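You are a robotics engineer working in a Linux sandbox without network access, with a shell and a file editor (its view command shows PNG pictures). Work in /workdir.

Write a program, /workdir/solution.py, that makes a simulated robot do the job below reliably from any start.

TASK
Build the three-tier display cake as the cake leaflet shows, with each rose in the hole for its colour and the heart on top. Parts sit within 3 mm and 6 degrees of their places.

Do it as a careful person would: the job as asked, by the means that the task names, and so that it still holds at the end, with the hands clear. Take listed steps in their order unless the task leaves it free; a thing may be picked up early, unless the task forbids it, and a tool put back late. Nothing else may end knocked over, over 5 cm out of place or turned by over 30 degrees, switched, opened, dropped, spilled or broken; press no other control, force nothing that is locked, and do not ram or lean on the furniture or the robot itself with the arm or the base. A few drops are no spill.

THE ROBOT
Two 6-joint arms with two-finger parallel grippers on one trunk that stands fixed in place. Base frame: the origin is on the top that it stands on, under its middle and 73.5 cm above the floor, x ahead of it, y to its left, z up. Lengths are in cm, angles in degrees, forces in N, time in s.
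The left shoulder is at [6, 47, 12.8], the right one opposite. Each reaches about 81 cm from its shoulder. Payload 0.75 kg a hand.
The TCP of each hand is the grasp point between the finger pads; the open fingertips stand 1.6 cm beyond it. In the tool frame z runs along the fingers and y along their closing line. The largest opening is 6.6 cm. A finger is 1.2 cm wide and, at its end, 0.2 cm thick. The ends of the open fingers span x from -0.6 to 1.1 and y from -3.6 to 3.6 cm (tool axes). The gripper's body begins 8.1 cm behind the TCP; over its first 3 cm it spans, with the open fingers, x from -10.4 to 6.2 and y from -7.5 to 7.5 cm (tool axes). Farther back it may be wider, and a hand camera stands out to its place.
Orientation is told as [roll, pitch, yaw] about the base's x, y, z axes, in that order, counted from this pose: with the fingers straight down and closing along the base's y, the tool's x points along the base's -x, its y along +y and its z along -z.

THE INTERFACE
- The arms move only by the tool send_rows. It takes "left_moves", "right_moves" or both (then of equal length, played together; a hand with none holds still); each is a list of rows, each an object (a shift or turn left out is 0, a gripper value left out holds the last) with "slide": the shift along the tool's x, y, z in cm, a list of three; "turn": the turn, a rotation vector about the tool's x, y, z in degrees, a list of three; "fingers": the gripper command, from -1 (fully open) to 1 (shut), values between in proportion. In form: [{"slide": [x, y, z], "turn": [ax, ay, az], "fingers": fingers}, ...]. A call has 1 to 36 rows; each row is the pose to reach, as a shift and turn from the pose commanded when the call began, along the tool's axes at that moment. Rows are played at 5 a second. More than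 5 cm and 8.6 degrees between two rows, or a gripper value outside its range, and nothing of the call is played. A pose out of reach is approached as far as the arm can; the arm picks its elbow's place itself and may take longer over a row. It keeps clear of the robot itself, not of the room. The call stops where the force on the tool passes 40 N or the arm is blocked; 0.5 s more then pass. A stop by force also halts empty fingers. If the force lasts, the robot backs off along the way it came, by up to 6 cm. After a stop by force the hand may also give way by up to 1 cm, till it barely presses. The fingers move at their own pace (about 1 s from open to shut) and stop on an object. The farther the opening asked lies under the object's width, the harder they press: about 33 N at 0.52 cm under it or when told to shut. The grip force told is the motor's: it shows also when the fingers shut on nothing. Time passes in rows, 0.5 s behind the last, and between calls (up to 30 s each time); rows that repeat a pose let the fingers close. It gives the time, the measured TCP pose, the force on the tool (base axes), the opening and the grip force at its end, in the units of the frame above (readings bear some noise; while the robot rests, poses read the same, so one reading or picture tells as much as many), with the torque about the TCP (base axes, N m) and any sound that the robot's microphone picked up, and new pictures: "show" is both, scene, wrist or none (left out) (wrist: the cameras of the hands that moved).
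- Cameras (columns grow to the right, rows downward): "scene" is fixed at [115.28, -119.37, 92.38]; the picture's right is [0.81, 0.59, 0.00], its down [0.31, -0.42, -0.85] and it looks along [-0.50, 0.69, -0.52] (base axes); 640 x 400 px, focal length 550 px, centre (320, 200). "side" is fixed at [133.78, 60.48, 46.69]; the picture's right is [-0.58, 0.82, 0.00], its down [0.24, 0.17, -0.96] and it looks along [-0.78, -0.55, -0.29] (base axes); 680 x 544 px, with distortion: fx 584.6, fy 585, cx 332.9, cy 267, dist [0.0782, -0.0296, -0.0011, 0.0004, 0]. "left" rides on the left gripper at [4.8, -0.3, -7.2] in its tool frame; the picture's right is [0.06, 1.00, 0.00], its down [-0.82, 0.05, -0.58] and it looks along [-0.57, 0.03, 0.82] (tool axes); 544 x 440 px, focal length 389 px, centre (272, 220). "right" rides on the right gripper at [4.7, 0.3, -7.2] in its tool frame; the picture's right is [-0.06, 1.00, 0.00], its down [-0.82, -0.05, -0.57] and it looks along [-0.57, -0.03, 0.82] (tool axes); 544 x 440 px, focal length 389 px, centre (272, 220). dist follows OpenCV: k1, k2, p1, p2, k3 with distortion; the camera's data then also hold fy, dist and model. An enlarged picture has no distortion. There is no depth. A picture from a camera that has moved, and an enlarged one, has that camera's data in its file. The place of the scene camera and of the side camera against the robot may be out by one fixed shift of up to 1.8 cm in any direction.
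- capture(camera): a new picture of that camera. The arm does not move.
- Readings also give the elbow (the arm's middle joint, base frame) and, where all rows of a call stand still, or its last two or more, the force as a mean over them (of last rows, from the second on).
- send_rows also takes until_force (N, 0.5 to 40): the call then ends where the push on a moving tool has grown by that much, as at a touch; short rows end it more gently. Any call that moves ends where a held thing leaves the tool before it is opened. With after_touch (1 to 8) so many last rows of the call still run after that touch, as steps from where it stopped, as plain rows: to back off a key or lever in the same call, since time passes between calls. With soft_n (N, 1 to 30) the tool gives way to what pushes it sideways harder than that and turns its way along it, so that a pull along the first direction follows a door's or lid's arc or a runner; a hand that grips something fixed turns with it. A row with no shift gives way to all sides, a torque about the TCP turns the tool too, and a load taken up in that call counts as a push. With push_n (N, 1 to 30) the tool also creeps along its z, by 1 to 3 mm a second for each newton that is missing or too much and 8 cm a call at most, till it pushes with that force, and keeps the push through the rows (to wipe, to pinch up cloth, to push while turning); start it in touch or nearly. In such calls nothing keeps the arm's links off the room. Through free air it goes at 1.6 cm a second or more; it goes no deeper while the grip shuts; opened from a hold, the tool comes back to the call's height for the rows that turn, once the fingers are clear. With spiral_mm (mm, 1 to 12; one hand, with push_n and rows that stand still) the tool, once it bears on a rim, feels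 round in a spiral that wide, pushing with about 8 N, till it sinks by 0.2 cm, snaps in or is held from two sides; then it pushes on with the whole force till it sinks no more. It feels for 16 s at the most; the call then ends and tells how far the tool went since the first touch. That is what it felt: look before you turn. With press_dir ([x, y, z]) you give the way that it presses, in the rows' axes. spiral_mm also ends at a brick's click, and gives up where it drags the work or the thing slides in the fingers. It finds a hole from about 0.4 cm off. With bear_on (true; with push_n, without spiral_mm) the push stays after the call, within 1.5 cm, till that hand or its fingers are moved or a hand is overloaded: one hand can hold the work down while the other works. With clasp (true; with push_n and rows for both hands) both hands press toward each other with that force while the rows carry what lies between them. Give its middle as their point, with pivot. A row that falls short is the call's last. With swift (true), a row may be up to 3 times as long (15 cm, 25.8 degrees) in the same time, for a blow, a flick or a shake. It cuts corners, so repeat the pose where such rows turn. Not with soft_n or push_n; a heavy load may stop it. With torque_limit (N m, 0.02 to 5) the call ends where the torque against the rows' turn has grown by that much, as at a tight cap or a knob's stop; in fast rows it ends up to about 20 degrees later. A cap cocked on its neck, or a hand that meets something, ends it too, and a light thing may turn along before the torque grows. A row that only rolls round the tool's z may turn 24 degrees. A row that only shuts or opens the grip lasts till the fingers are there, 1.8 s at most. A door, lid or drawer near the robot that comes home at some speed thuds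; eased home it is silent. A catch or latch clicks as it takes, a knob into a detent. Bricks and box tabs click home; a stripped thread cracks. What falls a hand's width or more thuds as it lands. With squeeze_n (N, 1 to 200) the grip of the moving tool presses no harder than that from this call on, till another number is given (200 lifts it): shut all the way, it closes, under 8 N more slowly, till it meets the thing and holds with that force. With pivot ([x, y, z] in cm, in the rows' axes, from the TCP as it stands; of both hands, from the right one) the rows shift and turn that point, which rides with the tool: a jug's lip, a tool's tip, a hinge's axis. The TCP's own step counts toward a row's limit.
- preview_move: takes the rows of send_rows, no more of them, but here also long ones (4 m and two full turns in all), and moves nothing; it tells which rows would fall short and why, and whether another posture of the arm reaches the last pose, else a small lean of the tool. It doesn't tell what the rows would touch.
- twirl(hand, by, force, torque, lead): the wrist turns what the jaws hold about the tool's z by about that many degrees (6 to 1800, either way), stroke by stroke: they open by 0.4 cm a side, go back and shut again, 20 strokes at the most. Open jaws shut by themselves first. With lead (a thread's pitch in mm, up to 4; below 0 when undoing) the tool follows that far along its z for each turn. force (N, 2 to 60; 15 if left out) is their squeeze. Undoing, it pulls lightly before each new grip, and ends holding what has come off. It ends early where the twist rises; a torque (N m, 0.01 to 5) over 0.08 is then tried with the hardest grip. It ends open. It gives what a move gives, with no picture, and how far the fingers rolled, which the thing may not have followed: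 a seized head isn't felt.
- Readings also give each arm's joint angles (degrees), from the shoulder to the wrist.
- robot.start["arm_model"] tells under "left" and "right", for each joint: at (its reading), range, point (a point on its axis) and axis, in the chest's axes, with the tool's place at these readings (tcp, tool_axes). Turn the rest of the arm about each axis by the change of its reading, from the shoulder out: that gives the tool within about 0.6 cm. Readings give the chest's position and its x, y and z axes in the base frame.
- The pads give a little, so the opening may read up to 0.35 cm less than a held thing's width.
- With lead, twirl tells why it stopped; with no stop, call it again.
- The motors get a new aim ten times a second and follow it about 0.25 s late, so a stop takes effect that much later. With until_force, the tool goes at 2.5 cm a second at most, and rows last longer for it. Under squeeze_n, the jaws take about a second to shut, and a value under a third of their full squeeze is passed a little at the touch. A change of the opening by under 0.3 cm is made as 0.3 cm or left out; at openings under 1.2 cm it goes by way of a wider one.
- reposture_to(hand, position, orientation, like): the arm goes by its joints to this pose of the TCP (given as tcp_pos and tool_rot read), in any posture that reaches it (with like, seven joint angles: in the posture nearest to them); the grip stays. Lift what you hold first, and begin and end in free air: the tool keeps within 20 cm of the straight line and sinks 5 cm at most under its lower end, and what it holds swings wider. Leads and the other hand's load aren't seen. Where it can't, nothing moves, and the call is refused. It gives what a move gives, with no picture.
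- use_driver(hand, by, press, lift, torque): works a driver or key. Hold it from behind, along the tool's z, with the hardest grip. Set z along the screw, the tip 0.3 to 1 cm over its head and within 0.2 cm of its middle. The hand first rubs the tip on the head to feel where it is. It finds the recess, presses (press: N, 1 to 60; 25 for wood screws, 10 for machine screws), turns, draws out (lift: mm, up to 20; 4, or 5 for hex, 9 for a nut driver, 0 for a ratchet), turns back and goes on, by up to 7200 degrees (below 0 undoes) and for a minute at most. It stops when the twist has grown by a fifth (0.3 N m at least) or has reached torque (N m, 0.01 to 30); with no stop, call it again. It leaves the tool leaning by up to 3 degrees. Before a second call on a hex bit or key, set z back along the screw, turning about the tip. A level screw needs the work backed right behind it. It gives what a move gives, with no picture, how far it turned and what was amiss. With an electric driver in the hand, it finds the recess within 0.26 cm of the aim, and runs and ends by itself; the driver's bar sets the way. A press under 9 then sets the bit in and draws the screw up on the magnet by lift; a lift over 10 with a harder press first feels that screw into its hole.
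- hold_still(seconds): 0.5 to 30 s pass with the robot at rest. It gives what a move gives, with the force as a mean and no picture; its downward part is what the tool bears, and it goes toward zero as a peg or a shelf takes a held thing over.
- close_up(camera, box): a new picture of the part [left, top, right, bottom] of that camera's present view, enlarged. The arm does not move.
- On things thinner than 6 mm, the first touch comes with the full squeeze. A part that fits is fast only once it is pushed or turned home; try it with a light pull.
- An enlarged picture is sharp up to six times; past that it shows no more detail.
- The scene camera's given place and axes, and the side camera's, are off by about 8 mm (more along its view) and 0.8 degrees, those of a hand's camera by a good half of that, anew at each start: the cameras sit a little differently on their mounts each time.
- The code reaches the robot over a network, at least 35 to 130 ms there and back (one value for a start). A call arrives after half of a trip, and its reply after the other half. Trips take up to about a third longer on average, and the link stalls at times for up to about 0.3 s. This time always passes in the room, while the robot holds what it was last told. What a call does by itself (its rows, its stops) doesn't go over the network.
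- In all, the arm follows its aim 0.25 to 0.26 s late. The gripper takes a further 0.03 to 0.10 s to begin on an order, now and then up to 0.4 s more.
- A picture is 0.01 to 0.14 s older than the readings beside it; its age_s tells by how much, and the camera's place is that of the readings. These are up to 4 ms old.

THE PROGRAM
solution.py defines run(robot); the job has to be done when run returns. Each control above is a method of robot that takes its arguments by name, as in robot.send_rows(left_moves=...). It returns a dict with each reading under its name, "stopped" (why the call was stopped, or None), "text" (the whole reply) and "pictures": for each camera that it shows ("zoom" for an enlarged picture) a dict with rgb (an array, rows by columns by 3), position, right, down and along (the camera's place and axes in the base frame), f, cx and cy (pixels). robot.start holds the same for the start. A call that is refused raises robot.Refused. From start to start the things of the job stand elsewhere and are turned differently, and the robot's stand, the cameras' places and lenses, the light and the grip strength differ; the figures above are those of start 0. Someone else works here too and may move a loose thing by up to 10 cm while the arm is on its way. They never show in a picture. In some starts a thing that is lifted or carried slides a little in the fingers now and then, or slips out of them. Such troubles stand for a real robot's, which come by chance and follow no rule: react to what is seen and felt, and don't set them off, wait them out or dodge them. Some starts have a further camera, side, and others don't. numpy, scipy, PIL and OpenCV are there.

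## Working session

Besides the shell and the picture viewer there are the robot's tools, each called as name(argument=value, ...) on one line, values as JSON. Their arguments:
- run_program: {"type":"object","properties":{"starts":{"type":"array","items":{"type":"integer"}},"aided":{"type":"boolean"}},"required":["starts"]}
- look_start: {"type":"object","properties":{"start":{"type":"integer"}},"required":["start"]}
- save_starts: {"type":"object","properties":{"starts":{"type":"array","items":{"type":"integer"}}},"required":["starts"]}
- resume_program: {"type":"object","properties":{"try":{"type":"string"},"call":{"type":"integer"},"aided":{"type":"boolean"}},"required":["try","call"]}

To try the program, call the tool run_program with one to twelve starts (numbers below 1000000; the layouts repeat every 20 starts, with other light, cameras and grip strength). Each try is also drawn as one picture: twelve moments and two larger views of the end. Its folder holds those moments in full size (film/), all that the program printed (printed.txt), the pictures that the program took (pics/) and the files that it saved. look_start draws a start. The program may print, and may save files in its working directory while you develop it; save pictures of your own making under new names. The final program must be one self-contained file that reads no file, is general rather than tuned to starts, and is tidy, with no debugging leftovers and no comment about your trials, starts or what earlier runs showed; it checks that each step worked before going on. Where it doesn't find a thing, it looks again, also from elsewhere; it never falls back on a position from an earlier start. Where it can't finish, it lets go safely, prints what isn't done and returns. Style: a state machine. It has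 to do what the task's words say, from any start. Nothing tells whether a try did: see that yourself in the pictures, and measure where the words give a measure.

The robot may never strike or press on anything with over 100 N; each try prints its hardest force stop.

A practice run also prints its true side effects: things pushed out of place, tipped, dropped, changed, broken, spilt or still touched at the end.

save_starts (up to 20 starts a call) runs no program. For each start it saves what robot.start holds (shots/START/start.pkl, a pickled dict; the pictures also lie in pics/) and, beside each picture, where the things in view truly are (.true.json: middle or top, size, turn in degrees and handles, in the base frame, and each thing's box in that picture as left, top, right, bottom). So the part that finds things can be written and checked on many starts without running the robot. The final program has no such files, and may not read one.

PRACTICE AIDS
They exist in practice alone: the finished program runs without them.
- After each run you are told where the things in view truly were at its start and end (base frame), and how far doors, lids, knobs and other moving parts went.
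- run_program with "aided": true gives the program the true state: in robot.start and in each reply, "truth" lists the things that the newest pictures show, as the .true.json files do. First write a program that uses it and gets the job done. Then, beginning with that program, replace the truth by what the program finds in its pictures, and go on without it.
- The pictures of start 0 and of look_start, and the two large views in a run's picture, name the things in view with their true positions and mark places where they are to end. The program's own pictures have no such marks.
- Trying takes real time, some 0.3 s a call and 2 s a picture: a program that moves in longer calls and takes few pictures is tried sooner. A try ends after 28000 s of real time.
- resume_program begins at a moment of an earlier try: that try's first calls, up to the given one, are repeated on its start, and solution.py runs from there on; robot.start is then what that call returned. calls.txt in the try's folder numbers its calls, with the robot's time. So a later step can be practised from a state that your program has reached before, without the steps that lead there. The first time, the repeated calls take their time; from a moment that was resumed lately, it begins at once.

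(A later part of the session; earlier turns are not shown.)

```bash
cd /workdir && cat src/70_plan.py
```

```text
# ---------------------------------------------------------------------------------------------- places

SUNK = {"pillar": 1.8, "red": 1.67, "pink": 1.67, "yellow": 1.67, "heart": 1.76, "middle": 0.7, "top": 0.7}
PILLAR_RISE = 4.0  # from a tier's top to the feet of the next
SYMMETRY = {"heart": 2, "middle": 3, "top": 3}  # how many turns of a part about its axis fit its place
LYING = {"pillar": (90, 1.0), "heart": (97, 0.7), **dict.fromkeys(ROSES, (85, 1.25))}  # the axis' tilt, the middle's height
LEAFLET_STEPS = [("bottom", ("pillar",)), ("bottom", ("pink", "red")), ("bottom", ("middle",)), ("middle", ("pillar",)),
                 ("middle", ("yellow",)), ("middle", ("top",)), ("top", ("heart",))]


class Place(Thing):
    """Where a part of some kind can be put on a bearer.  `sunk` is how deep it goes in; at 0 it only lies there."""

    def __init__(self, kind, bearer, offset, sunk):
        super().__init__(bearer.at @ offset, bearer=bearer)
        self.kind, self.sunk, self.final = kind, sunk, bearer.kind in TIER_TOP
        self.key = bearer.kind, *offset[:2, 3].round()
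        self.turns = SYMMETRY[kind] if kind in SYMMETRY and (self.final or not sunk) else len(SPINS)
        self.drops = (0, 1.0) if kind in ROSES and self.final else (0,)  # a stem that is well in slides home by itself

    def filled(self):
        """A part as it will sit here."""
        part = Body(self.kind, self.at)
        part.seat = self
        return part

    def holds(self, body):
        """Whether a body sits in this place, as far as pictures can tell."""
        if body.kind != self.kind:
            return False
        at = inverse(self.at) @ body.at
        turned = wrap(bearing(at[:3, 0]), 360 / SYMMETRY[self.kind]) if self.kind in SYMMETRY else 0
        tilt_limit = 14 if self.kind in ROSES else 3.3 if self.kind == "middle" else 5
        shift_limit = 0.42 if self.kind in TIER_TOP and body.seat else 0.27  # a tier's foot is either on its pillar or well off it
        middle = np.array([0, 0, 2.7]) if self.kind in ROSES else body.shape.middle
        return length(apply(at, middle) - middle) < shift_limit and angle_between(at[:3, 2], UP) < tilt_limit and abs(turned) < 6


@functools.cache
def places_on(tier, kind):
    """The places on a tier for a kind of part.  The heart faces the pink rose that is nearest to the board's front."""
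    if kind == "heart":
        offsets = [pose(UP * (KNOB_TOP[tier.kind] - SUNK[kind]), spin(2, -120 * round(bearing(tier.at[:3, 0]) / 120)))]
    elif kind in TIER_TOP:
        offsets = [pose(UP * (TIER_TOP[tier.kind] + PILLAR_RISE))]
    else:
        offsets = [pose(hole + UP * (TIER_TOP[tier.kind] - SUNK[kind])) for hole in HOLES[tier.kind][kind]]
    return [Place(kind, tier, offset, SUNK[kind]) for offset in offsets]


def resting_places(part, board, bodies):
    """Where a part can be put down to be taken anew: free bores of the racks first, then free spots to lie on."""
    kind, loose = part.kind, [body for body in bodies if body.kind not in ("table", "board")]

    def room(points):
        return np.min([body.distance(apply(board.at, points), 9) for body in loose], 0)

    if kind in SMALL_PARTS:
        bores = np.array([(x, y + offset, top) for x, y, _, _, top, radius, offsets in RACKS for offset in offsets
                          if (radius > 0.5) == (kind == "pillar")])
        for bore in bores[room(bores) > 2]:
            place = Place(kind, board, pose(bore - SUNK[kind] * UP), SUNK[kind])
            if part.failures[place.key] < 2:
                yield place
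    shape = SHAPES[kind]
    spots = np.array(list(itertools.product(np.arange(-17, 19, 1.0), np.arange(-50, 51, 1.0), [0])))
    beyond = np.maximum(np.maximum(MAT_X[0] - spots[:, 0], spots[:, 0] - MAT_X[1]), np.abs(spots[:, 1]) - MAT_Y[1])
    spots[:, 2] = np.where(beyond < 0, BOARD_TOP, 0)
    racks = np.min([length(np.maximum(np.abs(spots[:, :2] - (x, y)) - (wide, long), 0)) for x, y, wide, long, *_ in RACKS], 0)
    free = np.minimum.reduce([room(spots + UP), racks + 1, np.abs(beyond - 0.4) + 1]) - shape.radius
    free[apply(board.at, spots)[:, 0] > 62] = 0
    worth = np.minimum(free, 3) - 0.02 * np.abs(spots[:, 1]) - 0.5 * (beyond > 0)
    rest = pose(LYING[kind][1] * UP, spin(1, LYING[kind][0])) @ pose(-shape.middle) if kind in LYING else pose()
    for _ in range(14):
        best = np.where(free > 0.7, worth, -np.inf).argmax()
        if free[best] > 0.7:
            free[length(spots - spots[best]) < 7] = 0
            for angle in range(0, 360 if kind in SMALL_PARTS else 120, 30):
                place = Place(kind, board, pose(spots[best], spin(2, angle)) @ rest, 0)
                if part.bearer or length(place.middle - part.at[:3, 3]) > 1.5:
                    yield place


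# ---------------------------------------------------------------------------------------------- grasps

PAD = np.array([0.45, 0, 1.0])  # where the fingers are to bear on a part, in the tool's axes
SPINS = np.arange(0, 360, 10)
TILTS = (-112, -100, -80, -66, -57, -54, -45, -35, -20, 0, 15, 27, 36, 43, 50, 56, 62, 68, 75, 82, 90, 105, 112, 120, 140, 160)
FOOT_TILTS = (-160, -140, -112, -100, -90, 90, 105, 120, 140, 160)
FINGER_ROOM = 0.3  # the least between each open finger and the part
STAND_OFF = 4.5  # how far the hand keeps from a grasp before and after it
FINGER_GAP, HAND_GAP = 0.3, 1.3  # the gaps to other things that count as one unit of safety
BALL_EXCESS = 0.3  # how far the balls stand out over the hand that they cover


@dataclasses.dataclass
class Grip:
    """A way to pinch a part about a centre (y, z), with the closing line leaning out of the part's level.

    The hand can turn about that line (tilts) and about the part's axis (spins).  The pads lie `short` of the centre.
    """

    centre: tuple
    width: float
    worth: float = 0
    lean: float = 0
    short: float = 0
    spins: tuple = tuple(SPINS)
    tilts: tuple = TILTS
    stagger: float = 0  # shifts the spins from one tilt to the next, so that a narrow gap isn't missed
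    trust: float = 1  # scales the safety, so that a weak hold is used only where there is no room for a better one

    def tools(self, tilt):
        """The tool's poses in the part's axes, for all spins."""
        pad = pose([-self.short * np.sign(tilt), *self.centre], spin(0, self.lean) @ tool_rot(0, tilt))
        return pose(rot=spin(2, SPINS + self.stagger * tilt)) @ pad @ pose(-PAD)


ROSE_GRIPS = [Grip((0, 2.9), 2.6), *(Grip((0, 2.7), 2.6, -0.5, lean, tilts=TILTS[3:19]) for lean in (20, -20)),
              *(Grip((0, 2.6), 2.6, -0.8, lean, tilts=range(52, 64), stagger=2.5) for lean in (42, -42)),
              *(Grip((0, 1.85), 3.7, -0.7, lean, tilts=(90,)) for lean in (90, -90)),
              Grip((0, 0.85), 0.56, short=0.2, tilts=FOOT_TILTS, trust=0.2)]
GRIPS = {
    "pillar": [Grip((0, 3.5), 1.8, 0.2), Grip((0, 4.2), 1.8), Grip((0, 3.85), 1.5, short=0.4, trust=0.3),
               Grip((0, 5.65), 2.0, short=0.4, trust=0.3), Grip((0, 0.85), 1.15, short=0.3, tilts=FOOT_TILTS, trust=0.3)],
    "heart": [Grip((0, 4.4), 0.62, 0.3, spins=(90, 270)), Grip((0, 4.9), 4.5, 0.1, spins=(0, 180)),
              Grip((0, 4.9), 4.5, 0, 0, 0.45, (0, 180)), Grip((0, 0.85), 0.56, short=0.2, tilts=FOOT_TILTS, trust=0.15),
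              *(Grip((0.56 * side, 4.44), 3.8, -0.3, 45 * side, 0.45, (0, 180)) for side in (1, -1))],
    "middle": [Grip((0, 6.4), 1.74, tilts=TILTS[9:19])], "top": [Grip((0, 5.8), 1.74, tilts=TILTS[9:19])],
    **dict.fromkeys(ROSES, ROSE_GRIPS)}


class Grasps:
    """The ways to hold a kind of part: a table of tool poses in the part's axes, by grip and tilt and then by spin."""

    def __init__(self, kind):
        rows = [(grip, tilt) for grip in GRIPS[kind] for tilt in grip.tilts]
        self.kind, self.widths = kind, np.array([grip.width for grip, _ in rows])
        self.tools = np.array([grip.tools(tilt) for grip, tilt in rows])
        self.allowed = np.array([np.isin(SPINS, grip.spins) for grip, _ in rows])
        self.trust = np.array([grip.trust for grip, _ in rows])[:, None]
        self.worth = np.array([grip.worth - 0.006 * abs(tilt - 48) for grip, tilt in rows])[:, None]

    def safety(self, arm, at, bodies, allowed=True):
        """For each grasp on a part at a pose how safe the arm's posture is; 1 is ample, under 0 it can't be."""
        tools = at @ self.tools
        result = np.where(allowed, spare_travel(arm.joints_for(tools)), -1)
        for width in np.unique(self.widths):
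            some = (result > 0) & (self.widths == width)[:, None]
            if some.any():
                result[some] = tool_safety(arm, tools[some], width + 2 * FINGER_ROOM, bodies, Body(self.kind, at))
        return result

    def at_rest(self, arm, at, bodies):
        """For each grasp how safely the part can be picked up from a pose."""
        return self.safety(arm, at, bodies, self.allowed) * self.trust

    def at_place(self, arm, place, bodies):
        """For each grasp how safely the part can be put in a place, at the best of its turns there."""
        table = np.max([self.safety(arm, raised(place.at, drop * UP), bodies) - 0.1 * drop for drop in place.drops], 0)
        table[table > 0] *= sight(place, self.tools[table > 0], bodies)
        return np.max([np.roll(table, shift, 1) for shift in range(0, len(SPINS), len(SPINS) // place.turns)], 0)

    def best(self, *tables):
        """The index of the best grasp for all of the tables, and its least safety."""
        least = np.min(tables, 0)
        merit = np.minimum(least, 1.2) + 0.1 * np.sum(tables, 0) + self.worth * np.clip(least, 0, 1)
        index = np.unravel_index(merit.argmax(), merit.shape)
        return index, least[index]


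grasps_of = functools.cache(Grasps)


def tool_safety(arm, tools, opening, bodies, part):
    """How safe the arm is at tool poses where its open fingers stand about a part."""
    q = arm.joints_for(tools)
    result = np.minimum(spare_travel(q), spare_travel(arm.joints_for(raised(tools, 2 * UP))) + 0.5).clip(None, 2)
    some = result > 0
    result[some] = np.minimum(result[some], finger_clearance(tools[some], opening, bodies, 2 * FINGER_GAP) / FINGER_GAP)
    some = result > 0
    result[some] = np.minimum(result[some], hand_safety(arm.balls(q[some], opening), bodies + [part]))
    return result


def sight(place, tools, bodies):
    """How well the hand's camera sees a place's hole with the part over it (0.25 to 1), for tool poses in the place's axes."""
    if not place.sunk or place.kind in SYMMETRY or not len(tools):
        return np.ones(len(tools))
    over = raised(place.at, (place.sunk + 0.5) * UP)
    lines = np.linspace(over[:3, 3], apply(over @ tools, CAMERA_IN_TOOL), 20, axis=1)[:, 2:]
    return np.interp(clearance(np.pad(lines, ((0, 0), (0, 0), (0, 1))), bodies, 0.4), (-0.3, 0.4), (0.25, 1))


def hand_safety(balls, bodies):
    """How safe sets of balls are among the bodies.  If there is no other way, they may graze what stands firm."""
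    firm = [body for body in bodies if body.kind in ("table", "board", "bottom")]
    to_firm, to_rest = ((clearance(balls, some, 2 * HAND_GAP) + BALL_EXCESS) / HAND_GAP for some in (firm, set(bodies) - set(firm)))
    return np.minimum(to_rest, np.maximum(to_firm, 0.1 + 0.3 * to_firm))


# ---------------------------------------------------------------------------------------------- planning

@dataclasses.dataclass
class Transfer:
    """A part that an arm is to take by a grasp (an index into the table) and put in a place."""

    arm: Arm
    part: Body
    place: Place
    grasp: tuple
    safety: float

    def __lt__(self, other):
        return self.safety < other.safety

    @property
    def tool(self):
        """The tool's pose in the part's axes."""
        return grasps_of(self.part.kind).tools[self.grasp]

    @property
    def width(self):
        return grasps_of(self.part.kind).widths[self.grasp[0]]


class Planner:
    """Chooses transfers among bodies as they lie now, or as they will lie later."""

    def __init__(self, arms, board, bodies):
        self.arms, self.board, self.bodies = arms, board, bodies
        self.loose = [body for body in bodies if body.kind in SUNK and not body.seat]
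        self.picking, self.placing = functools.cache(self.picking), functools.cache(self.placing)

    def others(self, part):
        return [body for body in self.bodies if body is not part]

    def staying(self, *parts):
        """The bodies that stay where they are when some parts are taken away."""
        return [body for body in self.bodies if body not in parts and body.bearer not in parts]

    def picking(self, arm, part):
        table = grasps_of(part.kind).at_rest(arm, part.at, self.others(part))
        return np.minimum(table, 2 - 0.35 * part.failures[arm.side])

    def placing(self, arm, place):
        middle = apply(place.at, SHAPES[place.kind].middle)
        gone = [part for part in self.loose if length(part.middle - middle) < 1.5 or part.kind == place.kind in TIER_TOP]
        return grasps_of(place.kind).at_place(arm, place, self.staying(*gone))

    def is_blocked(self, part, place):
        """Whether another loose part lies where this one is to go."""
        balls = moved_balls(raised(place.at, place.sunk * UP), body_balls(part.kind))
        return clearance(balls[None], set(self.loose) - {part}, 1)[0] < 0.3

    def direct(self, part, place):
        """The safest way to bring a part to a place in one go."""
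        best, free = grasps_of(part.kind).best, not self.is_blocked(part, place)
        return max(Transfer(arm, part, place, *best(self.picking(arm, part), free * self.placing(arm, place))) for arm in self.arms)

    def amended(self, transfer, tool):
        """The transfer by the best of the grasps that are like a pose of the tool."""
        arm, part, grasps = transfer.arm, transfer.part, grasps_of(transfer.part.kind)
        apart = length(turn_of((inverse(tool) @ part.at @ grasps.tools)[..., :3, :3].reshape(-1, 3, 3))).reshape(grasps.allowed.shape)
        like = grasps.allowed & (apart < 15) & (grasps.widths == transfer.width)[:, None]
        picking = np.minimum(grasps.safety(arm, part.at, self.others(part), like), 1.3) * (1 - apart.clip(0, 15) / 40)
        return Transfer(arm, part, transfer.place, *grasps.best(picking, self.placing(arm, transfer.place).clip(0.05)))

    def allotted(self, parts, places):
        """Direct transfers that fill the places with parts of their kinds, shared out so that all are safest."""
        transfers = []
        for kind in sorted({place.kind for place in places}):
            table = [[self.direct(part, place) for place in places if place.kind == kind] for part in parts if part.kind == kind]
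            if table:
                costs = [[-min(max(t.safety, 0), 1) ** 0.5 - 0.01 * t.safety for t in row] for row in table]
                transfers += [table[row][column] for row, column in zip(*linear_sum_assignment(costs))]
        return transfers

    def urgency(self, transfer, places):
        """How hard the transfer would be once the other places are filled."""
        grasps = grasps_of(transfer.part.kind)
        filled = self.others(transfer.part) + [place.filled() for place in places if place is not transfer.place]
        later = grasps.best(self.picking(transfer.arm, transfer.part), grasps.at_place(transfer.arm, transfer.place, filled))
        return 0.01 * length(transfer.place.middle - transfer.arm.shoulder) - min(later[1], 1)

    def aside(self, part, onward=lambda rest: 1.0, enough=1.0, later=()):
        """The safest transfer to a resting place, or None.  `onward` tells how safely the part can go on from there."""
        grasps, others, best = grasps_of(part.kind), self.others(part), None
        takers = [arm for arm in self.arms if self.picking(arm, part).max() > 0]
        ease = min(max(self.picking(arm, part).max() for arm in self.arms) / 1.15, 1)
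        for rest in resting_places(part, self.board, others + list(later)) if takers else ():
            first = max(Transfer(arm, part, rest, *grasps.best(self.picking(arm, part) / ease, grasps.at_place(arm, rest, others)))
                        for arm in takers)
            if first.safety > (best.safety if best else 0):
                first.safety = min(first.safety, onward(rest))
                best = first if first.safety > (best.safety if best else 0) else best
            if best and best.safety >= enough:
                break
        return best and dataclasses.replace(best, safety=min(best.safety, self.picking(best.arm, part)[best.grasp]))

    def detour(self, part, place, then):
        """A transfer to a resting place from which the part can go on to its place, among the bodies of a later plan."""
        grasps, later = grasps_of(part.kind), then.others(part)
        givers = [arm for arm in self.arms if then.placing(arm, place).max() > 0]

        def onward(rest):
            return max(grasps.best(grasps.at_rest(arm, rest.at, later), then.placing(arm, place))[1] for arm in givers)

        return givers and self.aside(part, onward, min(1, max(then.placing(arm, place).max() for arm in givers) - 0.1), later)

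    def clearing(self, parts, places):
        """A transfer that takes a loose part out of the way between the other parts and their places, or None."""
        for other in self.loose:
            rest = [part for part in parts if part is not other]
            if any(length(thing.middle - other.middle) < other.radius + 9 for thing in rest + places):
                then = Planner(self.arms, self.board, self.others(other))
                if any(transfer.safety > 0.35 for transfer in then.allotted(rest, places)) and (transfer := self.aside(other)):
                    return transfer
        return None

    def unloading(self, transfer):
        """A transfer that takes something off a tier which can't stay on it during its own transfer, or None."""
        tier = transfer.part
        spots = {body: apply(inverse(tier.at), body.middle) for body in self.others(tier) if body.kind in SUNK}
        load = [body for body, spot in spots.items() if length(spot[:2]) < tier.radius - 1 and spot[2] > TIER_TOP[tier.kind]]
        load.sort(key=lambda body: -spots[body][2])
        if any(body.kind in TIER_TOP for body in load):
            return self.aside(load[0])
        return next(filter(None, (self.aside(body) for body in load if not body.seat or transfer.safety < 0.1)), None)

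    def choose(self, parts, places):
        """The next transfer toward filling the places, or None."""
        transfers, indirect = self.allotted(parts, places), None
        if transfers and places[0].kind in TIER_TOP and (first := self.unloading(transfers[0])):
            return first
        for needed in (0.7, 0.35, 0.02) if transfers else ():
            if safe := [transfer for transfer in transfers if transfer.safety >= needed]:
                return max(safe, key=lambda transfer: self.urgency(transfer, places))
            if indirect is None:
                pairs = {part: place for part in parts for place in places if place.kind == part.kind}
                pairs |= {transfer.part: transfer.place for transfer in transfers}
                indirect = [self.detour(part, place, self) for part, place in pairs.items() if not self.is_blocked(part, place)]
                indirect = [transfer for transfer in indirect + [self.clearing(parts, places)] if transfer]
            if indirect and max(indirect).safety >= max(needed, max(transfers).safety + np.clip(max(transfers).safety, 0, 0.2)):
                return max(indirect)
        return None

    def foresee(self, steps, tiers):
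        """A transfer that fetches a part early which the growing cake would put out of reach, or None.

        `steps` are the leaflet's steps that are left, `tiers` the tiers that are in the cake.
        """
        cake, tiers = [body for body in self.bodies if body not in self.loose], dict(tiers)
        for index, (tier, kinds) in enumerate(steps):
            places = [place for kind in kinds for place in places_on(tiers[tier], kind)]
            later = {kind for _, others in steps[index + 1:] for kind in others} - set(kinds)
            then = Planner(self.arms, self.board, cake + [part for part in self.loose if part.kind in later])
            for transfer in then.allotted(self.loose, places) if index else ():
                detour = transfer.safety < 0.6 and self.detour(transfer.part, transfer.place, then)
                if detour and detour.safety > max(transfer.safety + np.clip(transfer.safety, 0, 0.25), 0.02):
                    return detour
            placed = [place.filled() for place in places]
            cake, tiers = cake + placed, tiers | {body.kind: body for body in placed}
        return None

    def set_down(self, arm, places):
        """The first of some places in which the arm can put what it holds, or else the safest: the part's pose there."""
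        part, best = arm.held, (0, None)
        for place in places:
            turns = pose(rot=spin(2, np.arange(place.turns) * 360 / place.turns))
            poses = np.concatenate([raised(place.at, drop * UP) @ turns for drop in place.drops])
            tools = poses @ inverse(part.offset)
            safety = tool_safety(arm, tools, arm.opening + 2 * FINGER_ROOM, self.staying(part), Body(part.kind, place.at))
            safety *= np.tile(sight(place, turns @ inverse(part.offset), self.staying(part)), len(place.drops))
            merit = np.minimum(safety, 1.3) - 0.2 * np.repeat(place.drops, place.turns)
            index = (merit - 0.002 * np.abs(arm.joints_for(tools) - arm.q).max(1)).argmax()
            if safety[index] > best[0]:
                best = safety[index], Thing(poses[index], bearer=place)
            if best[0] > (0.02 if place.final else 0.6):
                break
        return best[1]


def widest_opening(tool, width, bodies):
    """The opening that leaves the fingers as much room to a part between them as to the things about it."""
    rooms = np.array([1.0, 0.8, 0.65, 0.5, 0.4, FINGER_ROOM])
    gaps = [min(finger_clearance(tool[None], width + 2 * room, bodies, 2)[0],
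                clearance(moved_balls(tool[None], carriage_balls(width + 2 * room)), bodies, 2)[0] + BALL_EXCESS) for room in rooms]
    return min(width + 2 * rooms[(np.minimum(rooms, gaps) + 0.25 * rooms).argmax()], FULL_OPENING)


def way_out(arm, tool, bodies):
    """The freest straight way for the open hand from a pose, between back along the fingers and upward."""
    ways = unit([UP * share - tool[:3, 2] * (1 - share) for share in (0, 0.3, 0.6, 1)])
    merits = []
    for way in ways:
        tools = np.array([raised(tool, way * far) for far in (0.7, 1.4, 2.2, 3.2, STAND_OFF)])
        q = arm.joints_for(tools)
        merits.append(min(finger_clearance(tools, arm.opening_asked, bodies, 0.5).min(), spare_travel(q).min(),
                          clearance(arm.balls(q, arm.opening_asked), bodies, 1.5).min() / 3) - 0.03 * len(merits))
    return ways[np.argmax(merits)]


def viewpoints(arm, point, away, elevations, other_eye, bodies, screens):
    """Joints, clear of the bodies, at which the hand's camera sees a point past the screens; the nearest come first."""
    count = 1500
    outward = (spin(2, RANDOM.uniform(0, 360, count)) @ spin(1, 90 - RANDOM.uniform(*elevations, count)))[..., 2]
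    eyes = point + outward * RANDOM.uniform(away, 1.25 * away, (count, 1))
    roll = np.where(RANDOM.random(count) < 0.6, RANDOM.normal(0, 20, count), RANDOM.uniform(-180, 180, count))
    rot = tool_rot(bearing(-outward), angle_between(outward, UP), roll) @ spin(1, 27)
    tools = pose(eyes - rot @ CAMERA_IN_TOOL, rot)
    q = arm.joints_for(tools)
    good = (spare_travel(q) > 1) & (np.abs(q[:, 3]) < 125) & (np.abs(tools[:, :2, 3] - [50, 0]) < [28, 60]).all(1)
    good &= np.abs(outward @ unit(other_eye - point)) < 0.87
    other_view = Cloud(np.array([[*(point + far * unit(other_eye - point)), 0.5] for far in range(4, 32, 3)]))
    good[good] = arm.gaps(q[good], bodies + [other_view], 3) > 2.8
    lines = np.linspace(point + 4 * outward[good], eyes[good], 12, axis=1)
    good[good] = clearance(np.pad(lines, ((0, 0), (0, 0), (0, 1))), screens, 1) > 0.8
    return sorted(q[good][:12], key=lambda joints: np.abs(joints - arm.q).max())
```

```bash
cd /workdir && cat src/65_scene.py src/20_kit.py; head -c 700 src/99_weights.py; ls -la final_034.py
```

```text
# ---------------------------------------------------------------------------------------------- the scene

KIT = {"bottom": 1, "middle": 1, "top": 1, **SMALL_PARTS}
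USUAL_BOARD, USUAL_LEAFLET = pose([45, 0, 0]), pose([29, 0, 0])
NAMES = {kind: kind for kind in SHAPES} | {tier: tier + " tier" for tier in TIER_TOP} | {rose: rose + " rose" for rose in ROSES}
WHOLE_TABLE = [(48, -27, 2), (48, 0, 2), (48, 27, 2)]


def flat_spread(shift, angle):
    """The doubt of something that lies flat on the table."""
    return spread([shift, shift, 0.001], [0.001, 0.001, angle])


def fit_mount(mount, views):
    """The camera's pose in the tool's axes, from its views of the fingers, which are given in those axes."""
    camera = Thing(mount)
    for reaches in ((40, 28, 18, 10), (8, 5, 3)):
        start, camera.at, camera.doubt = camera.at, mount, spread(0.4, 0.5)
        for view, fingers in views:
            view.bearer, view.offset = camera, np.eye(4)
            adjust([view], fingers, [camera], reaches, start=[start])
            start = camera.at
    return camera.at


def presence(body, views, others):
    """How much of a body the views show where it should be, and how much of it they show to be something else."""
    points, labels = probes_of(body.kind)
    shown = absent = 0
    for view in views:
        if view.may_show(body) and (weight := view.detail(body)):
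            sight = ((apply(inverse(body.at), view.eye) - body.shape.middle) @ SIGHT_LINES.T).argmax()
            chances = view.chances_in_sight(apply(body.at, points[sight, :INNER_PROBES]), set(others) - {body})
            own = (chances[:, body.labels].sum(1) + chances[np.arange(INNER_PROBES), labels[sight]]).mean() / 2
            shown, absent = shown + weight * own, absent + weight * ((chances.sum(1) - chances[:, FINGER]).mean() - own)
    return shown, absent


def hole_shows(part, views, others):
    """Whether the views show the hole bare in which a part should sit."""
    points = apply(part.seat.at, 0.25 * heading(np.arange(0, 360, 60)) + SUNK[part.kind] * UP)
    label = RINGS[part.kind][1] if part.kind in RINGS else BORE
    return sum(view.detail(part) * view.chances_in_sight(points, set(others) - {part})[:, label].mean() for view in views) > 0.6


def turn_by_feet(tier, views, others):
    """The turn about its axis that puts a tier's feet where the views show feet; 0 unless that is clear."""
    angles = np.arange(0, 360, 5)
    ring = apply(tier.at, three(length(tier.shape.drums[-1, :2]), 180)[0] @ np.swapaxes(spin(2, angles), 1, 2) + 0.3 * UP)
    votes = np.zeros(len(angles))
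    for view in views:
        toward = unit((view.eye - tier.middle) * [1, 1, 0])
        front = spin(2, np.array([-40, -15, 15, 40])) @ toward * 0.9
        points = (ring[:, None] + front).reshape(-1, 3)
        pixels = view.project(points)
        far, label, _ = cast_all([other for other in others if view.may_show(other)] + view.screens(), view.eye, view.rays(pixels))
        seen = view.shows(points) & ((far > length(points - view.eye)) | (label == FOOT))
        votes += (seen * (view.chances_at(pixels[None])[0][:, [FOOT, PLATE, KNOB]] @ [1, 0.7, 0.7] - 0.25)).reshape(len(angles), -1).mean(1)
    votes = votes.reshape(3, -1).sum(0)
    return angles[votes.argmax()] if votes.max() > max(votes[0], 0) + 0.25 else 0


class Scene:
    """What is known of the things on the table, and the looking that keeps it true."""

    def __init__(self, robot, arms):
        self.robot, self.arms = robot, arms
        self.camera = View(robot.start["pictures"]["scene"])
        self.board = Body("board", USUAL_BOARD)
        self.bodies, self.strayed, self.lost_at = [self.board], [], []

    def of_kind(self, *kinds):
        return [body for body in self.bodies if body.kind in kinds]

    def missing(self):
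        return [kind for kind, count in KIT.items() for _ in range(count - len(self.of_kind(kind)))]

    def zoom(self, point, half):
        """The scene camera's enlarged view of what lies within about `half` of a point."""
        camera, point = self.camera, np.asarray(point, float)
        reach = np.clip(half * camera.f / length(point - camera.eye) / camera.size[1], 1 / 12, 0.45) * camera.size
        centre = np.clip(camera.project(point), reach, camera.size - reach)
        box = np.round(np.r_[centre - reach, centre + reach]).astype(int).tolist()
        view = View(self.robot.close_up(camera="scene", box=box)["pictures"]["zoom"], camera)
        view.obstacles = [body for arm in self.arms for body in arm.bodies()]
        return view

    def hand_view(self, arm):
        view = View(arm.picture(), arm.hand, arm.mount)
        view.riders = [(kind, inverse(arm.mount) @ at) for kind, at in arm.fingers()]
        view.obstacles = [body for other in self.arms if other is not arm for body in other.bodies()]
        view.arm, view.q, view.is_sure = arm, arm.q, len(arm.calibration.sightings) > 3
        return view

    def find_board(self):
        """Finds the board, the leaflet and the scene camera's true pose; tells whether it did."""
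        view, told, trials = self.zoom(USUAL_BOARD[:3, 3], 42), self.camera.at, []
        view.ride_on(None)
        for shift in itertools.product((0, -2.5, 2.5), (0, -2.5, 2.5), (0,)):
            board = Body("board", raised(USUAL_BOARD, shift), flat_spread(2.5, 0.001))
            view.at, view.doubt = told, spread(1.5, 0.8)
            outlines = adjust([view], [board], [view, board], (12, 8, 5, 3), start=[rough_camera(view, [board])])
            trials.append((agreement(outlines), len(trials), view.at, board.at))
            if trials[-1][0] > 0.5:
                break
        fit, _, view.at, self.board.at = max(trials)
        self.camera.at, self.camera.doubt, self.board.doubt = view.at, spread(0.5, 0.3), flat_spread(0.1, 0.1)
        self.find_leaflet(view)
        return fit > 0.2

    def find_leaflet(self, view):
        leaflet = Body("leaflet", USUAL_LEAFLET, flat_spread(6, 8))
        adjust([view], [leaflet], [leaflet], (50, 35, 24, 16, 10, 6, 4), self.bodies)
        self.bodies = [body for body in self.bodies if body.kind != "leaflet"] + [leaflet]

    def loosen(self, body, slack=1.0):
        """Allows for what may have happened to a body since it was last seen."""
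        if body.is_held():
            hand = body.bearer.at
            axes = lever(body.middle - apply(hand, PAD)) @ np.kron(np.eye(2), hand[:3, :3])
            body.doubt = axes @ spread([0.15 * slack, 0.05, 0.15 * slack], np.array([2, 4, 2]) * slack) @ axes.T
        elif body.seat:
            body.doubt = spread(0.02 * slack, 0.2 * slack)
        elif body.kind in ("bottom", "leaflet", "board"):
            body.doubt = body.doubt + flat_spread(0.06 * slack, 0.4 * slack)
        else:
            body.doubt = body.doubt + spread(0.06 * slack, 1.5 * slack)

    def other_poses(self, body, views):
        """Poses that a body may have instead of the one it is thought to have."""
        if body.is_held():
            hand = body.bearer.at
            turns = [angle * hand[:3, 1] for angle in (-70, -45, -20, 20, 45, 70)]
            turns += [angle * np.cross(body.axis, hand[:3, 1]) for angle in (-40, -20, 20, 40) if body.kind in ROSES]
            return [nudged(body.at, np.r_[0, 0, 0, turn], apply(hand, PAD)) for turn in turns]
        if body.kind not in SMALL_PARTS:
            return [body.at @ pose(rot=spin(2, angle)) for angle in (-40, -20, 20, 40, 60)]
        poses = Search(views, set(self.bodies) - {body}).likely_poses(body.kind, body.middle + [[-3.5], [3.5]])
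        return poses + [body.at @ pose(7.6 * UP, spin(0, 180))] * (body.kind == "pillar")

    def hovering(self, body):
        """How far a loose small part clearly hovers over all that could bear it, or (below 0) is sunk into something."""
        if body.bearer or body.kind not in SMALL_PARTS:
            return 0
        corners = apply(body.at, body.shape.corners)
        room = min(other.distance(corners, 3).min() for other in self.bodies + [Table] if other is not body)
        may_be_in_hole = angle_between(body.axis, UP) < 20 and corners[:, 2].min() > BOARD_TOP - 0.2
        return room - np.clip(room, -np.inf if may_be_in_hole else -0.12, 0.3)

    def ground(self, body):
        """Moves a body that hovers or is sunk toward where it would be borne, as far as its doubt allows."""
        body.at = nudged(body.at, -self.hovering(body) * body.doubt[2] / (body.doubt[2, 2] + 0.003), body.middle)

    def refit(self, body, views, poses=None, group=None):
        """Fits a body afresh from several poses, with all it bears or a group of that.  It stays unless one is clearly better."""
        group = group or [other for other in self.bodies if body in other.chain()]

        def merit():
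            shown, absent = presence(body, views, self.bodies)
            return self.fit_of(group, views)[0] + 0.5 * (shown - absent) / (shown + absent + 0.3) - min(abs(self.hovering(body)), 0.3)

        poses = [body.at] + self.other_poses(body, views) if poses is None else poses
        trials = [(max(merit() + 0.15, 0.4), -1, body.at, body.doubt)]
        self.loosen(body, 4 if body.is_held() else 15)
        doubt = body.doubt
        for at in poses:
            body.at, body.doubt = at, doubt
            adjust(views, group, [body], (22, 14, 9, 6, 4), self.bodies)
            self.ground(body)
            trials.append((merit(), len(trials), body.at, body.doubt))
        body.at, body.doubt = max(trials)[2:]

    def follow_tiers(self, views):
        """Takes note of it where the scene camera's views show that a tier of the cake has been pushed or tipped."""
        for tier in sorted(self.of_kind(*TIER_TOP), key=lambda tier: -tier.radius):
            group = [tier] + [part for part in self.of_kind(*SMALL_PARTS) if part.bearer is tier]
            if (tier.seat or tier.kind == "bottom") and self.fit_of(group, views)[1] > 60:
                self.refit(tier, views, [tier.at], group)

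    def fit_of(self, bodies, views, outlines=None):
        """The share of some bodies' outlines that lies on edges, and how many points of them the views show well."""
        outlines = outlines or [outline.seek(4) for outline in outlines_of(views, bodies, self.bodies)]
        weighed = [(outline, outline.view.detail(outline.body)) for outline in outlines if outline.body in bodies]
        count = sum(weight * len(outline.own) for outline, weight in weighed)
        return sum(weight * outline.matched().sum() for outline, weight in weighed) / (count + 5), count

    def is_amiss(self, body, views, outlines=None, beyond_doubt=False):
        """Whether the views speak against a body being where it is thought to be."""
        shown, absent = presence(body, views, self.bodies) if body.kind in KIT else (1, 0)
        fit, count = self.fit_of([body], views, outlines)
        if beyond_doubt:
            return absent > max(0.35, 4 * shown) or (body.kind in TIER_TOP and count > 20 * body.radius and fit < 0.12)
        return absent > max(0.3, shown) or (count > 12 * body.radius and fit < 0.2)

    def lose(self, body):
        """Forgets a body and all that it bears.  The cake itself is kept, to be found again as a whole."""
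        print(f"The {NAMES[body.kind]} has to be found anew.")
        self.lost_at.append(body.middle)
        for arm in self.arms:
            arm.held = None if arm.held is body else arm.held
        if body.kind == "bottom":
            self.strayed = [other for other in self.bodies if body in other.chain()]
        self.bodies = [other for other in self.bodies if body not in other.chain()]

    def look(self, arms, point=None, half=7, in_touch=False):
        """Takes pictures from the hands, and of a point with the scene camera, and brings what they show up to date."""
        for arm in arms:
            arm.believe(arm.calibration.hand(arm.q))
            if arm.held and arm.is_shut():
                self.lose(arm.held)
            if in_touch or arm.is_laden():
                arm.hand.doubt = arm.hand.doubt + spread(0.12, 0.35)
        views = [self.hand_view(arm) for arm in arms] + ([] if point is None else [self.zoom(point, half)])
        self.follow_tiers(views[len(arms):])
        shown = [body for body in self.bodies if any(view.may_show(body) for view in views)]
        movable = [body for body in shown if body is not self.board and not (body.seat and body.kind in SMALL_PARTS)]
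        for body in movable:
            self.loosen(body)
        self.camera.doubt = self.camera.doubt + spread(0.005, 0.005)
        lookers = [arm.hand for arm in arms] + [self.camera]
        before = [(item, item.offset, item.doubt) for item in lookers + movable]
        starts = [self.rough_hand(view, shown) for view in views[:len(arms)]]
        outlines = adjust(views, shown, lookers + movable, (12, 7, 4, 3), start=starts)
        if amiss := [body for body in movable if self.is_amiss(body, views, outlines)]:
            for item, offset, doubt in before:
                item.offset, item.doubt = offset, doubt
            sound = [body for body in shown if not set(amiss) & set(body.chain())]
            outlines = adjust(views, sound, lookers + [body for body in movable if body in sound], (12, 7, 4, 3), shown, starts)
        for part in shown:
            if part.seat and part.kind in SMALL_PARTS and hole_shows(part, views, shown):
                part.leave_seat()
                amiss.append(part)
        for body in sorted(amiss, key=lambda body: -body.radius):
            if body.kind == "leaflet":
                self.find_leaflet(self.zoom(USUAL_BOARD[:3, 3], 42))
            elif body in self.bodies and self.is_amiss(body, views):
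                self.refit(body, views)
                if not body.is_held() and self.is_amiss(body, views, beyond_doubt=True):
                    self.lose(body)
        for body in movable:
            self.ground(body)
        for tier in set(self.of_kind("top")) & set(shown):
            if not tier.seat and (angle := turn_by_feet(tier, views, self.bodies)):
                tier.at, tier.doubt = tier.at @ pose(rot=spin(2, wrap(angle, 120))), spread(0.1, [1, 1, 5])
                adjust(views, [tier], [tier], (6, 4, 3), shown)
        for arm, view, (_, at, doubt) in zip(arms, views, before):
            view.fit = agreement([outline for outline in outlines if outline.view is view])
            if view.fit < 0.25:
                arm.hand.at, arm.hand.doubt = at, doubt
            elif not in_touch and not arm.is_laden():
                arm.calibration.learn(arm.q, arm.hand.at, np.linalg.inv(arm.hand.doubt) - np.linalg.inv(doubt))
            arm.believe(arm.hand)
            view.ride_on(None)
        return views

    @staticmethod
    def rough_hand(view, bodies):
        """Where a hand's fit is to begin: where it is thought to be, unless that is very doubtful."""
        hand = view.bearer
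        to_eye = lever(view.eye - hand.middle)
        view.doubt = to_eye @ hand.doubt @ to_eye.T
        if np.trace(view.doubt[:3, :3]) < 0.1 and np.trace(view.doubt[3:, 3:]) < 0.8:
            return hand.at
        return rough_camera(view, bodies) @ inverse(view.offset)

    def search(self, views, kinds):
        """Looks through views for missing things of some kinds.  It returns spots where those still missing may be."""
        for view in views:
            if view.arm:
                view.at = view.arm.calibration.links(view.q)[2] @ view.arm.mount
        large = [body for body in self.of_kind("leaflet", *TIER_TOP) if not body.bearer]
        for body in large:
            self.loosen(body, 3)
        adjust(views, self.bodies, [self.camera] + large, (8, 5, 3))
        search = Search(views, self.bodies)
        for kind in kinds:
            while kind in self.missing() and (body := search.find(kind)):
                if kind == "bottom" and self.strayed:
                    self.bodies, cake, self.strayed = self.bodies + self.strayed, self.strayed[0], []
                    cake.at = body.at
                    self.refit(cake, views, body.at @ pose(rot=spin(2, np.arange(0, 360, 60))))
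                    search = Search(views, self.bodies)
                else:
                    self.bodies.append(body)
        return search.hints

# ---------------------------------------------------------------------------------------------- the kit
# Every part has its origin at its lowest point as it stands in the cake, and its z axis upward.

BOARD_TOP = 1.2
RACKS = [  # x, y, half width, half length, top, radius of the bores, their offsets along y
    (-6.5, -27.5, 1.5, 7.8, 3.2, 0.61, (-6, 0, 6)),
    (-0.5, -27.5, 1.5, 7.8, 3.2, 0.61, (-6, 0, 6)),
    (6, -27.5, 1.2, 7.8, 3, 0.37, (-6, 0, 6)),
    (12.5, -27.5, 1.2, 7.8, 3, 0.37, (-6, 0, 6)),
    (7.5, 27.5, 1.2, 7.8, 3, 0.37, (-6, 0, 6)),
    (14, 27.5, 1.4, 1.4, 3.2, 0.37, (0,))]
MAT_X, MAT_Y = (-9.94, 20.72), (-37.2, 37.2)
TIER_TOP = {"bottom": 5.8, "middle": 5.1, "top": 4.5}
KNOB_TOP = {"middle": 7.3, "top": 6.7}
HOLES = {  # the holes in a tier for each kind of part
    "bottom": {"pillar": three(4.6, 180), "red": three(7.6, 180), "pink": three(7.6, 0)},
    "middle": {"pillar": three(2.9, 180), "yellow": three(4.4, 0)},
    "top": {}}
RINGS = {"pillar": (0.8, SOCKET), "red": (0.78, RED_RING), "pink": (0.78, PINK_RING), "yellow": (0.78, YELLOW_RING)}


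def board_shape():
    rim = np.array([-0.7, 0.7])
    blocks = [(box(MAT_X + rim, MAT_Y + rim, (0, BOARD_TOP - 0.01)), OTHER),
              (box(MAT_X, MAT_Y, (BOARD_TOP - 0.01, BOARD_TOP)), MAT)]
    bores = []
    for x, y, wide, long, top, radius, offsets in RACKS:
        blocks.append((box((x - wide, x + wide), (y - long, y + long), (BOARD_TOP, top)), RACK))
        bores += [disc(x, y + offset, top, radius, BORE) for offset in offsets]
    return Shape(bores, blocks)


def leaflet_shape():
    sheet = [(x + d, y, z) for x, z in ((0, 0), (-13.54, 27.01)) for d in (0, -0.3) for y in (-21, 21)]
    return Shape(blocks=[(sheet, LEAFLET), (box((-19.16, 0), (-21, 21), (0, 0.1)), LEAFLET)])


def tier_shape(name, icing, plate, plate_top, ribbon_top, below=None):
    top, under = TIER_TOP[name], 0.8 if below else 0
    profiles = [(0, 0, [
        (under, 0, PLATE), (under, plate - (0.25 if below else 0), PLATE), (plate_top - 0.1, plate, PLATE),
        (plate_top, plate, PLATE), (plate_top, icing + 0.28, TRIM), (plate_top + 0.3, icing + 0.28, TRIM),
        (plate_top + 0.45, icing + 0.02, TRIM), (ribbon_top, icing + 0.02, ICING), (top - 0.34, icing, ICING),
        (top - 0.1, icing - 0.1, ICING), (top, icing - 0.34, ICING), (top, 0, None)])]
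    drums = [(0, 0, under, plate_top + 0.3, plate), (0, 0, plate_top, top, icing)]
    for kind, holes in HOLES[name].items():
        profiles += [disc(x, y, top, *RINGS[kind]) for x, y, _ in holes]
    if below:
        knob = KNOB_TOP[name]
        profiles += [(0, 0, [(top, 0.87, KNOB), (knob, 0.87, KNOB), (knob, 0, None)]), disc(0, 0, knob, 0.32, BORE)]
        profiles += [(x, y, [(0, 0, FOOT), (0, 0.88, FOOT), (under, 0.95, None)]) for x, y, _ in HOLES[below]["pillar"]]
        drums += [(0, 0, top, knob, 0.87)] + [(x, y, 0, under, 0.95) for x, y, _ in HOLES[below]["pillar"]]
    return Shape(profiles, drums=drums)


def pillar_shape():
    return Shape([(0, 0, [
        (0, 0, SPIGOT), (0, 0.42, SPIGOT), (0.32, 0.56, SPIGOT), (1.8, 0.56, PILLAR), (1.8, 0.99, PILLAR),
        (2.06, 0.99, PILLAR), (2.43, 0.76, PILLAR), (5.26, 0.7, PILLAR), (5.47, 0.99, PILLAR), (5.8, 0.99, PILLAR),
        (5.8, 0.56, CAP), (6.11, 0.56, CAP), (6.5, 0.31, CAP), (6.5, 0, None)])],
        drums=[(0, 0, 0, 6.5, 0.55), (0, 0, 1.8, 5.75, 0.97)])


def rose_shape(colour):
    return Shape([(0, 0, [
        (0, 0, STEM), (0, 0.06, STEM), (0.46, 0.28, STEM), (1.67, 0.28, STEM), (1.67, 0.63, STEM),
        (1.96, 1.04, colour), (2.35, 1.25, colour), (3.05, 1.34, colour), (3.43, 0.95, colour), (3.69, 0.4, colour),
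        (3.69, 0, None)])], drums=[(0, 0, 0, 1.7, 0.3), (0, 0, 1.65, 3.7, 0.75), (0, 0, 2.0, 3.35, 1.3)])


def heart_shape():
    lobe = (1.1, 4.98, 0) + 1.14 * heading(np.arange(-25, 151, 25))
    half = [(-0.1, 2.47), (0.1, 2.47), (1.53, 3.73), *lobe[:, :2]]
    pin = [(0, 0, PIN), (0, 0.12, PIN), (0.4, 0.28, PIN), (1.76, 0.28, PIN), (1.76, 0.71, PIN), (2.06, 0.71, PIN),
           (2.68, 0.3, PIN), (2.68, 0, None)]
    halves = [([(x, side * y, z) for y, z in half for x in (-0.31, 0.31)], HEART) for side in (1, -1)]
    return Shape([(0, 0, pin)], halves, [(0, 0, 0, 1.8, 0.3), (0, 0, 1.8, 2.7, 0.7)])


def finger_shape(side):
    """A finger in the tool's axes, as it stands when the gripper is shut."""
    wedge = box((-0, 0.99), (0, side * 0.16), (1.6,)) + box((-2.23, 2.21), (side * 0.61, side * 2.9), (-4.55,))
    section = (1.76, -4.91, 0) + 1.05 * heading(np.array([-100, -60, -20, 10, 35, 60, 100, 180]))
    return Shape(blocks=[(wedge, FINGER), ([(x, side * y, z) for x, z, _ in section for y in (0.5, 4)], FINGER)])


SHAPES = {
    "board": board_shape(), "leaflet": leaflet_shape(), "pillar": pillar_shape(), "heart": heart_shape(),
    "bottom": tier_shape("bottom", 9.2, 10.55, 0.82, 2.17),
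    "middle": tier_shape("middle", 5.8, 6.37, 1, 2.46, below="bottom"),
    "top": tier_shape("top", 3.6, 4.17, 1, 2.47, below="middle"),
    "red": rose_shape(RED), "pink": rose_shape(PINK), "yellow": rose_shape(YELLOW),
    "finger+": finger_shape(1), "finger-": finger_shape(-1),
    "clutter": Shape(blocks=[(box((22, 74), (-52, 52), (0, 9)), OTHER)])}  # where things not yet found may lie


# ---------------------------------------------------------------------------------------------- the labeller's weights

LABELLER = Labeller("""
c-j=Zca&u5S*Q8k?|L6TBE7HbvTdrnTCM1=q-9zbF-Ou!%#P3*NjnP*5(6_VFvA%%y^J^`7y*lLD-e<v4ImH#fh?k{l<Jb&R(F@L%1WOZKH_?RKeM<0%RCw9
=8gNk@9+0K87DsuYT&<1f7i}FaH9Q)`19@ee(+1}e{P;`fA-yf(EioG`SJFj?*D9iPy1^72X8C4@30%~V;_35{q9fvb^EDb|4jQMZ~RpIvBQ(?|N5qnwSQ&P
Xute{Uu=K$3%}8x``<5LdSK>fE`6M@UVO)U8<+me;S(2!D^IQe%z?Om_`CU~JHM%2dT?+3`&VvXe8N0>-}*Ce{ew%Nf78<Xs<?LHW2IlX^vc4wFMRex^7>o<
`soY5f8zA|PU!+U=5T&k+x@ATvXO#WAD^GVx$J~o9?rjU_i83O=G$*?>u0W&|MAEo=Rp7Zaa@1CcBg&IUv7WzB&uY#ee)-qX<`u`>(s`N{sh}hveMZryEd_f
r?#`!slF_t>vD5Cv`SO;-SqnXy_=27-V;G6Ik$&D&ZV^^yY6x`Idf`#L6Jh**thRA?v~#-rw-r--r-- 1 agent agent 570431 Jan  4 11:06 final_034.py
```

```bash
cd /workdir && grep -nE "#|\"\"\"" src/[0-8]*.py | grep -iE "start|trial|try|tries|run|debug|todo|practice|earlier|showed" | cut -c1-200; sed -n 1,44p src/25_net.py; awk 'length>140{print FILENAME": "FNR": "length}' src/[0-8]*.py | head; python3 -m pyflakes --version 2>&1 | head -1
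```

```text
src/70_plan.py:6:SYMMETRY = {"heart": 2, "middle": 3, "top": 3}  # how many turns of a part about its axis fit its place
src/80_build.py:114:        """Looks at a part from where the hand is, and tries whether another pose fits it better."""

# ---------------------------------------------------------------------------------------------- labelling pixels

class Labeller:
    """A small U-Net that tells how likely each 2 x 2 pixels of a picture show each label."""

    def __init__(self, packed):
        data = zlib.decompress(base64.b85decode("".join(packed.split())))
        self.layers, start = [], 0
        while start < len(data):
            rows, columns = map(int, np.frombuffer(data, "<u2", 2, start))
            scale, bias = np.frombuffer(data, "<f4", 2 * columns, start + 4).reshape(2, -1)
            start += 4 + 8 * columns
            self.layers.append((np.frombuffer(data, np.int8, rows * columns, start).reshape(rows, -1) * scale, bias))
            start += rows * columns

    def scores(self, rgb):
        layers = iter(self.layers)

        def convolve(x, stride=1):
            weights, bias = next(layers)
            if len(weights) > x.shape[2]:
                windows = sliding_window_view(np.pad(x, ((1, 1), (1, 1), (0, 0))), (3, 3), (0, 1))
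                x = windows[::stride, ::stride].transpose(0, 1, 3, 4, 2)
            return (x.reshape(-1, len(weights)) @ weights + bias).reshape(*x.shape[:2], -1)

        height, width = rgb.shape[0] // 2, rgb.shape[1] // 2
        x = ((rgb.astype(np.float32) - 128) / 64).reshape(height, 2, width, 2, 3).swapaxes(1, 2)
        levels = [np.maximum(convolve(x.reshape(height, width, 12)), 0)]
        for _ in range(4):
            x = np.maximum(convolve(levels[-1], 2), 0)
            levels.append(np.maximum(x + convolve(x), 0))
        x = levels.pop()
        while levels:
            x = np.maximum(cv2.resize(convolve(x), None, fx=2, fy=2) + levels.pop(), 0)
            x = np.maximum(x + convolve(x), 0)
        return convolve(x)

    def chances(self, rgb):
        height, width = rgb.shape[:2]
        padded = np.pad(rgb, ((0, -height % 32), (0, -width % 32), (0, 0)), "edge")
        scores = (self.scores(padded) + self.scores(padded[:, ::-1])[:, ::-1])[:height // 2, :width // 2] / 2
        odds = np.exp(scores - scores.max(2, keepdims=True))
        return odds / odds.sum(2, keepdims=True)
python3.13: No module named pyflakes
```

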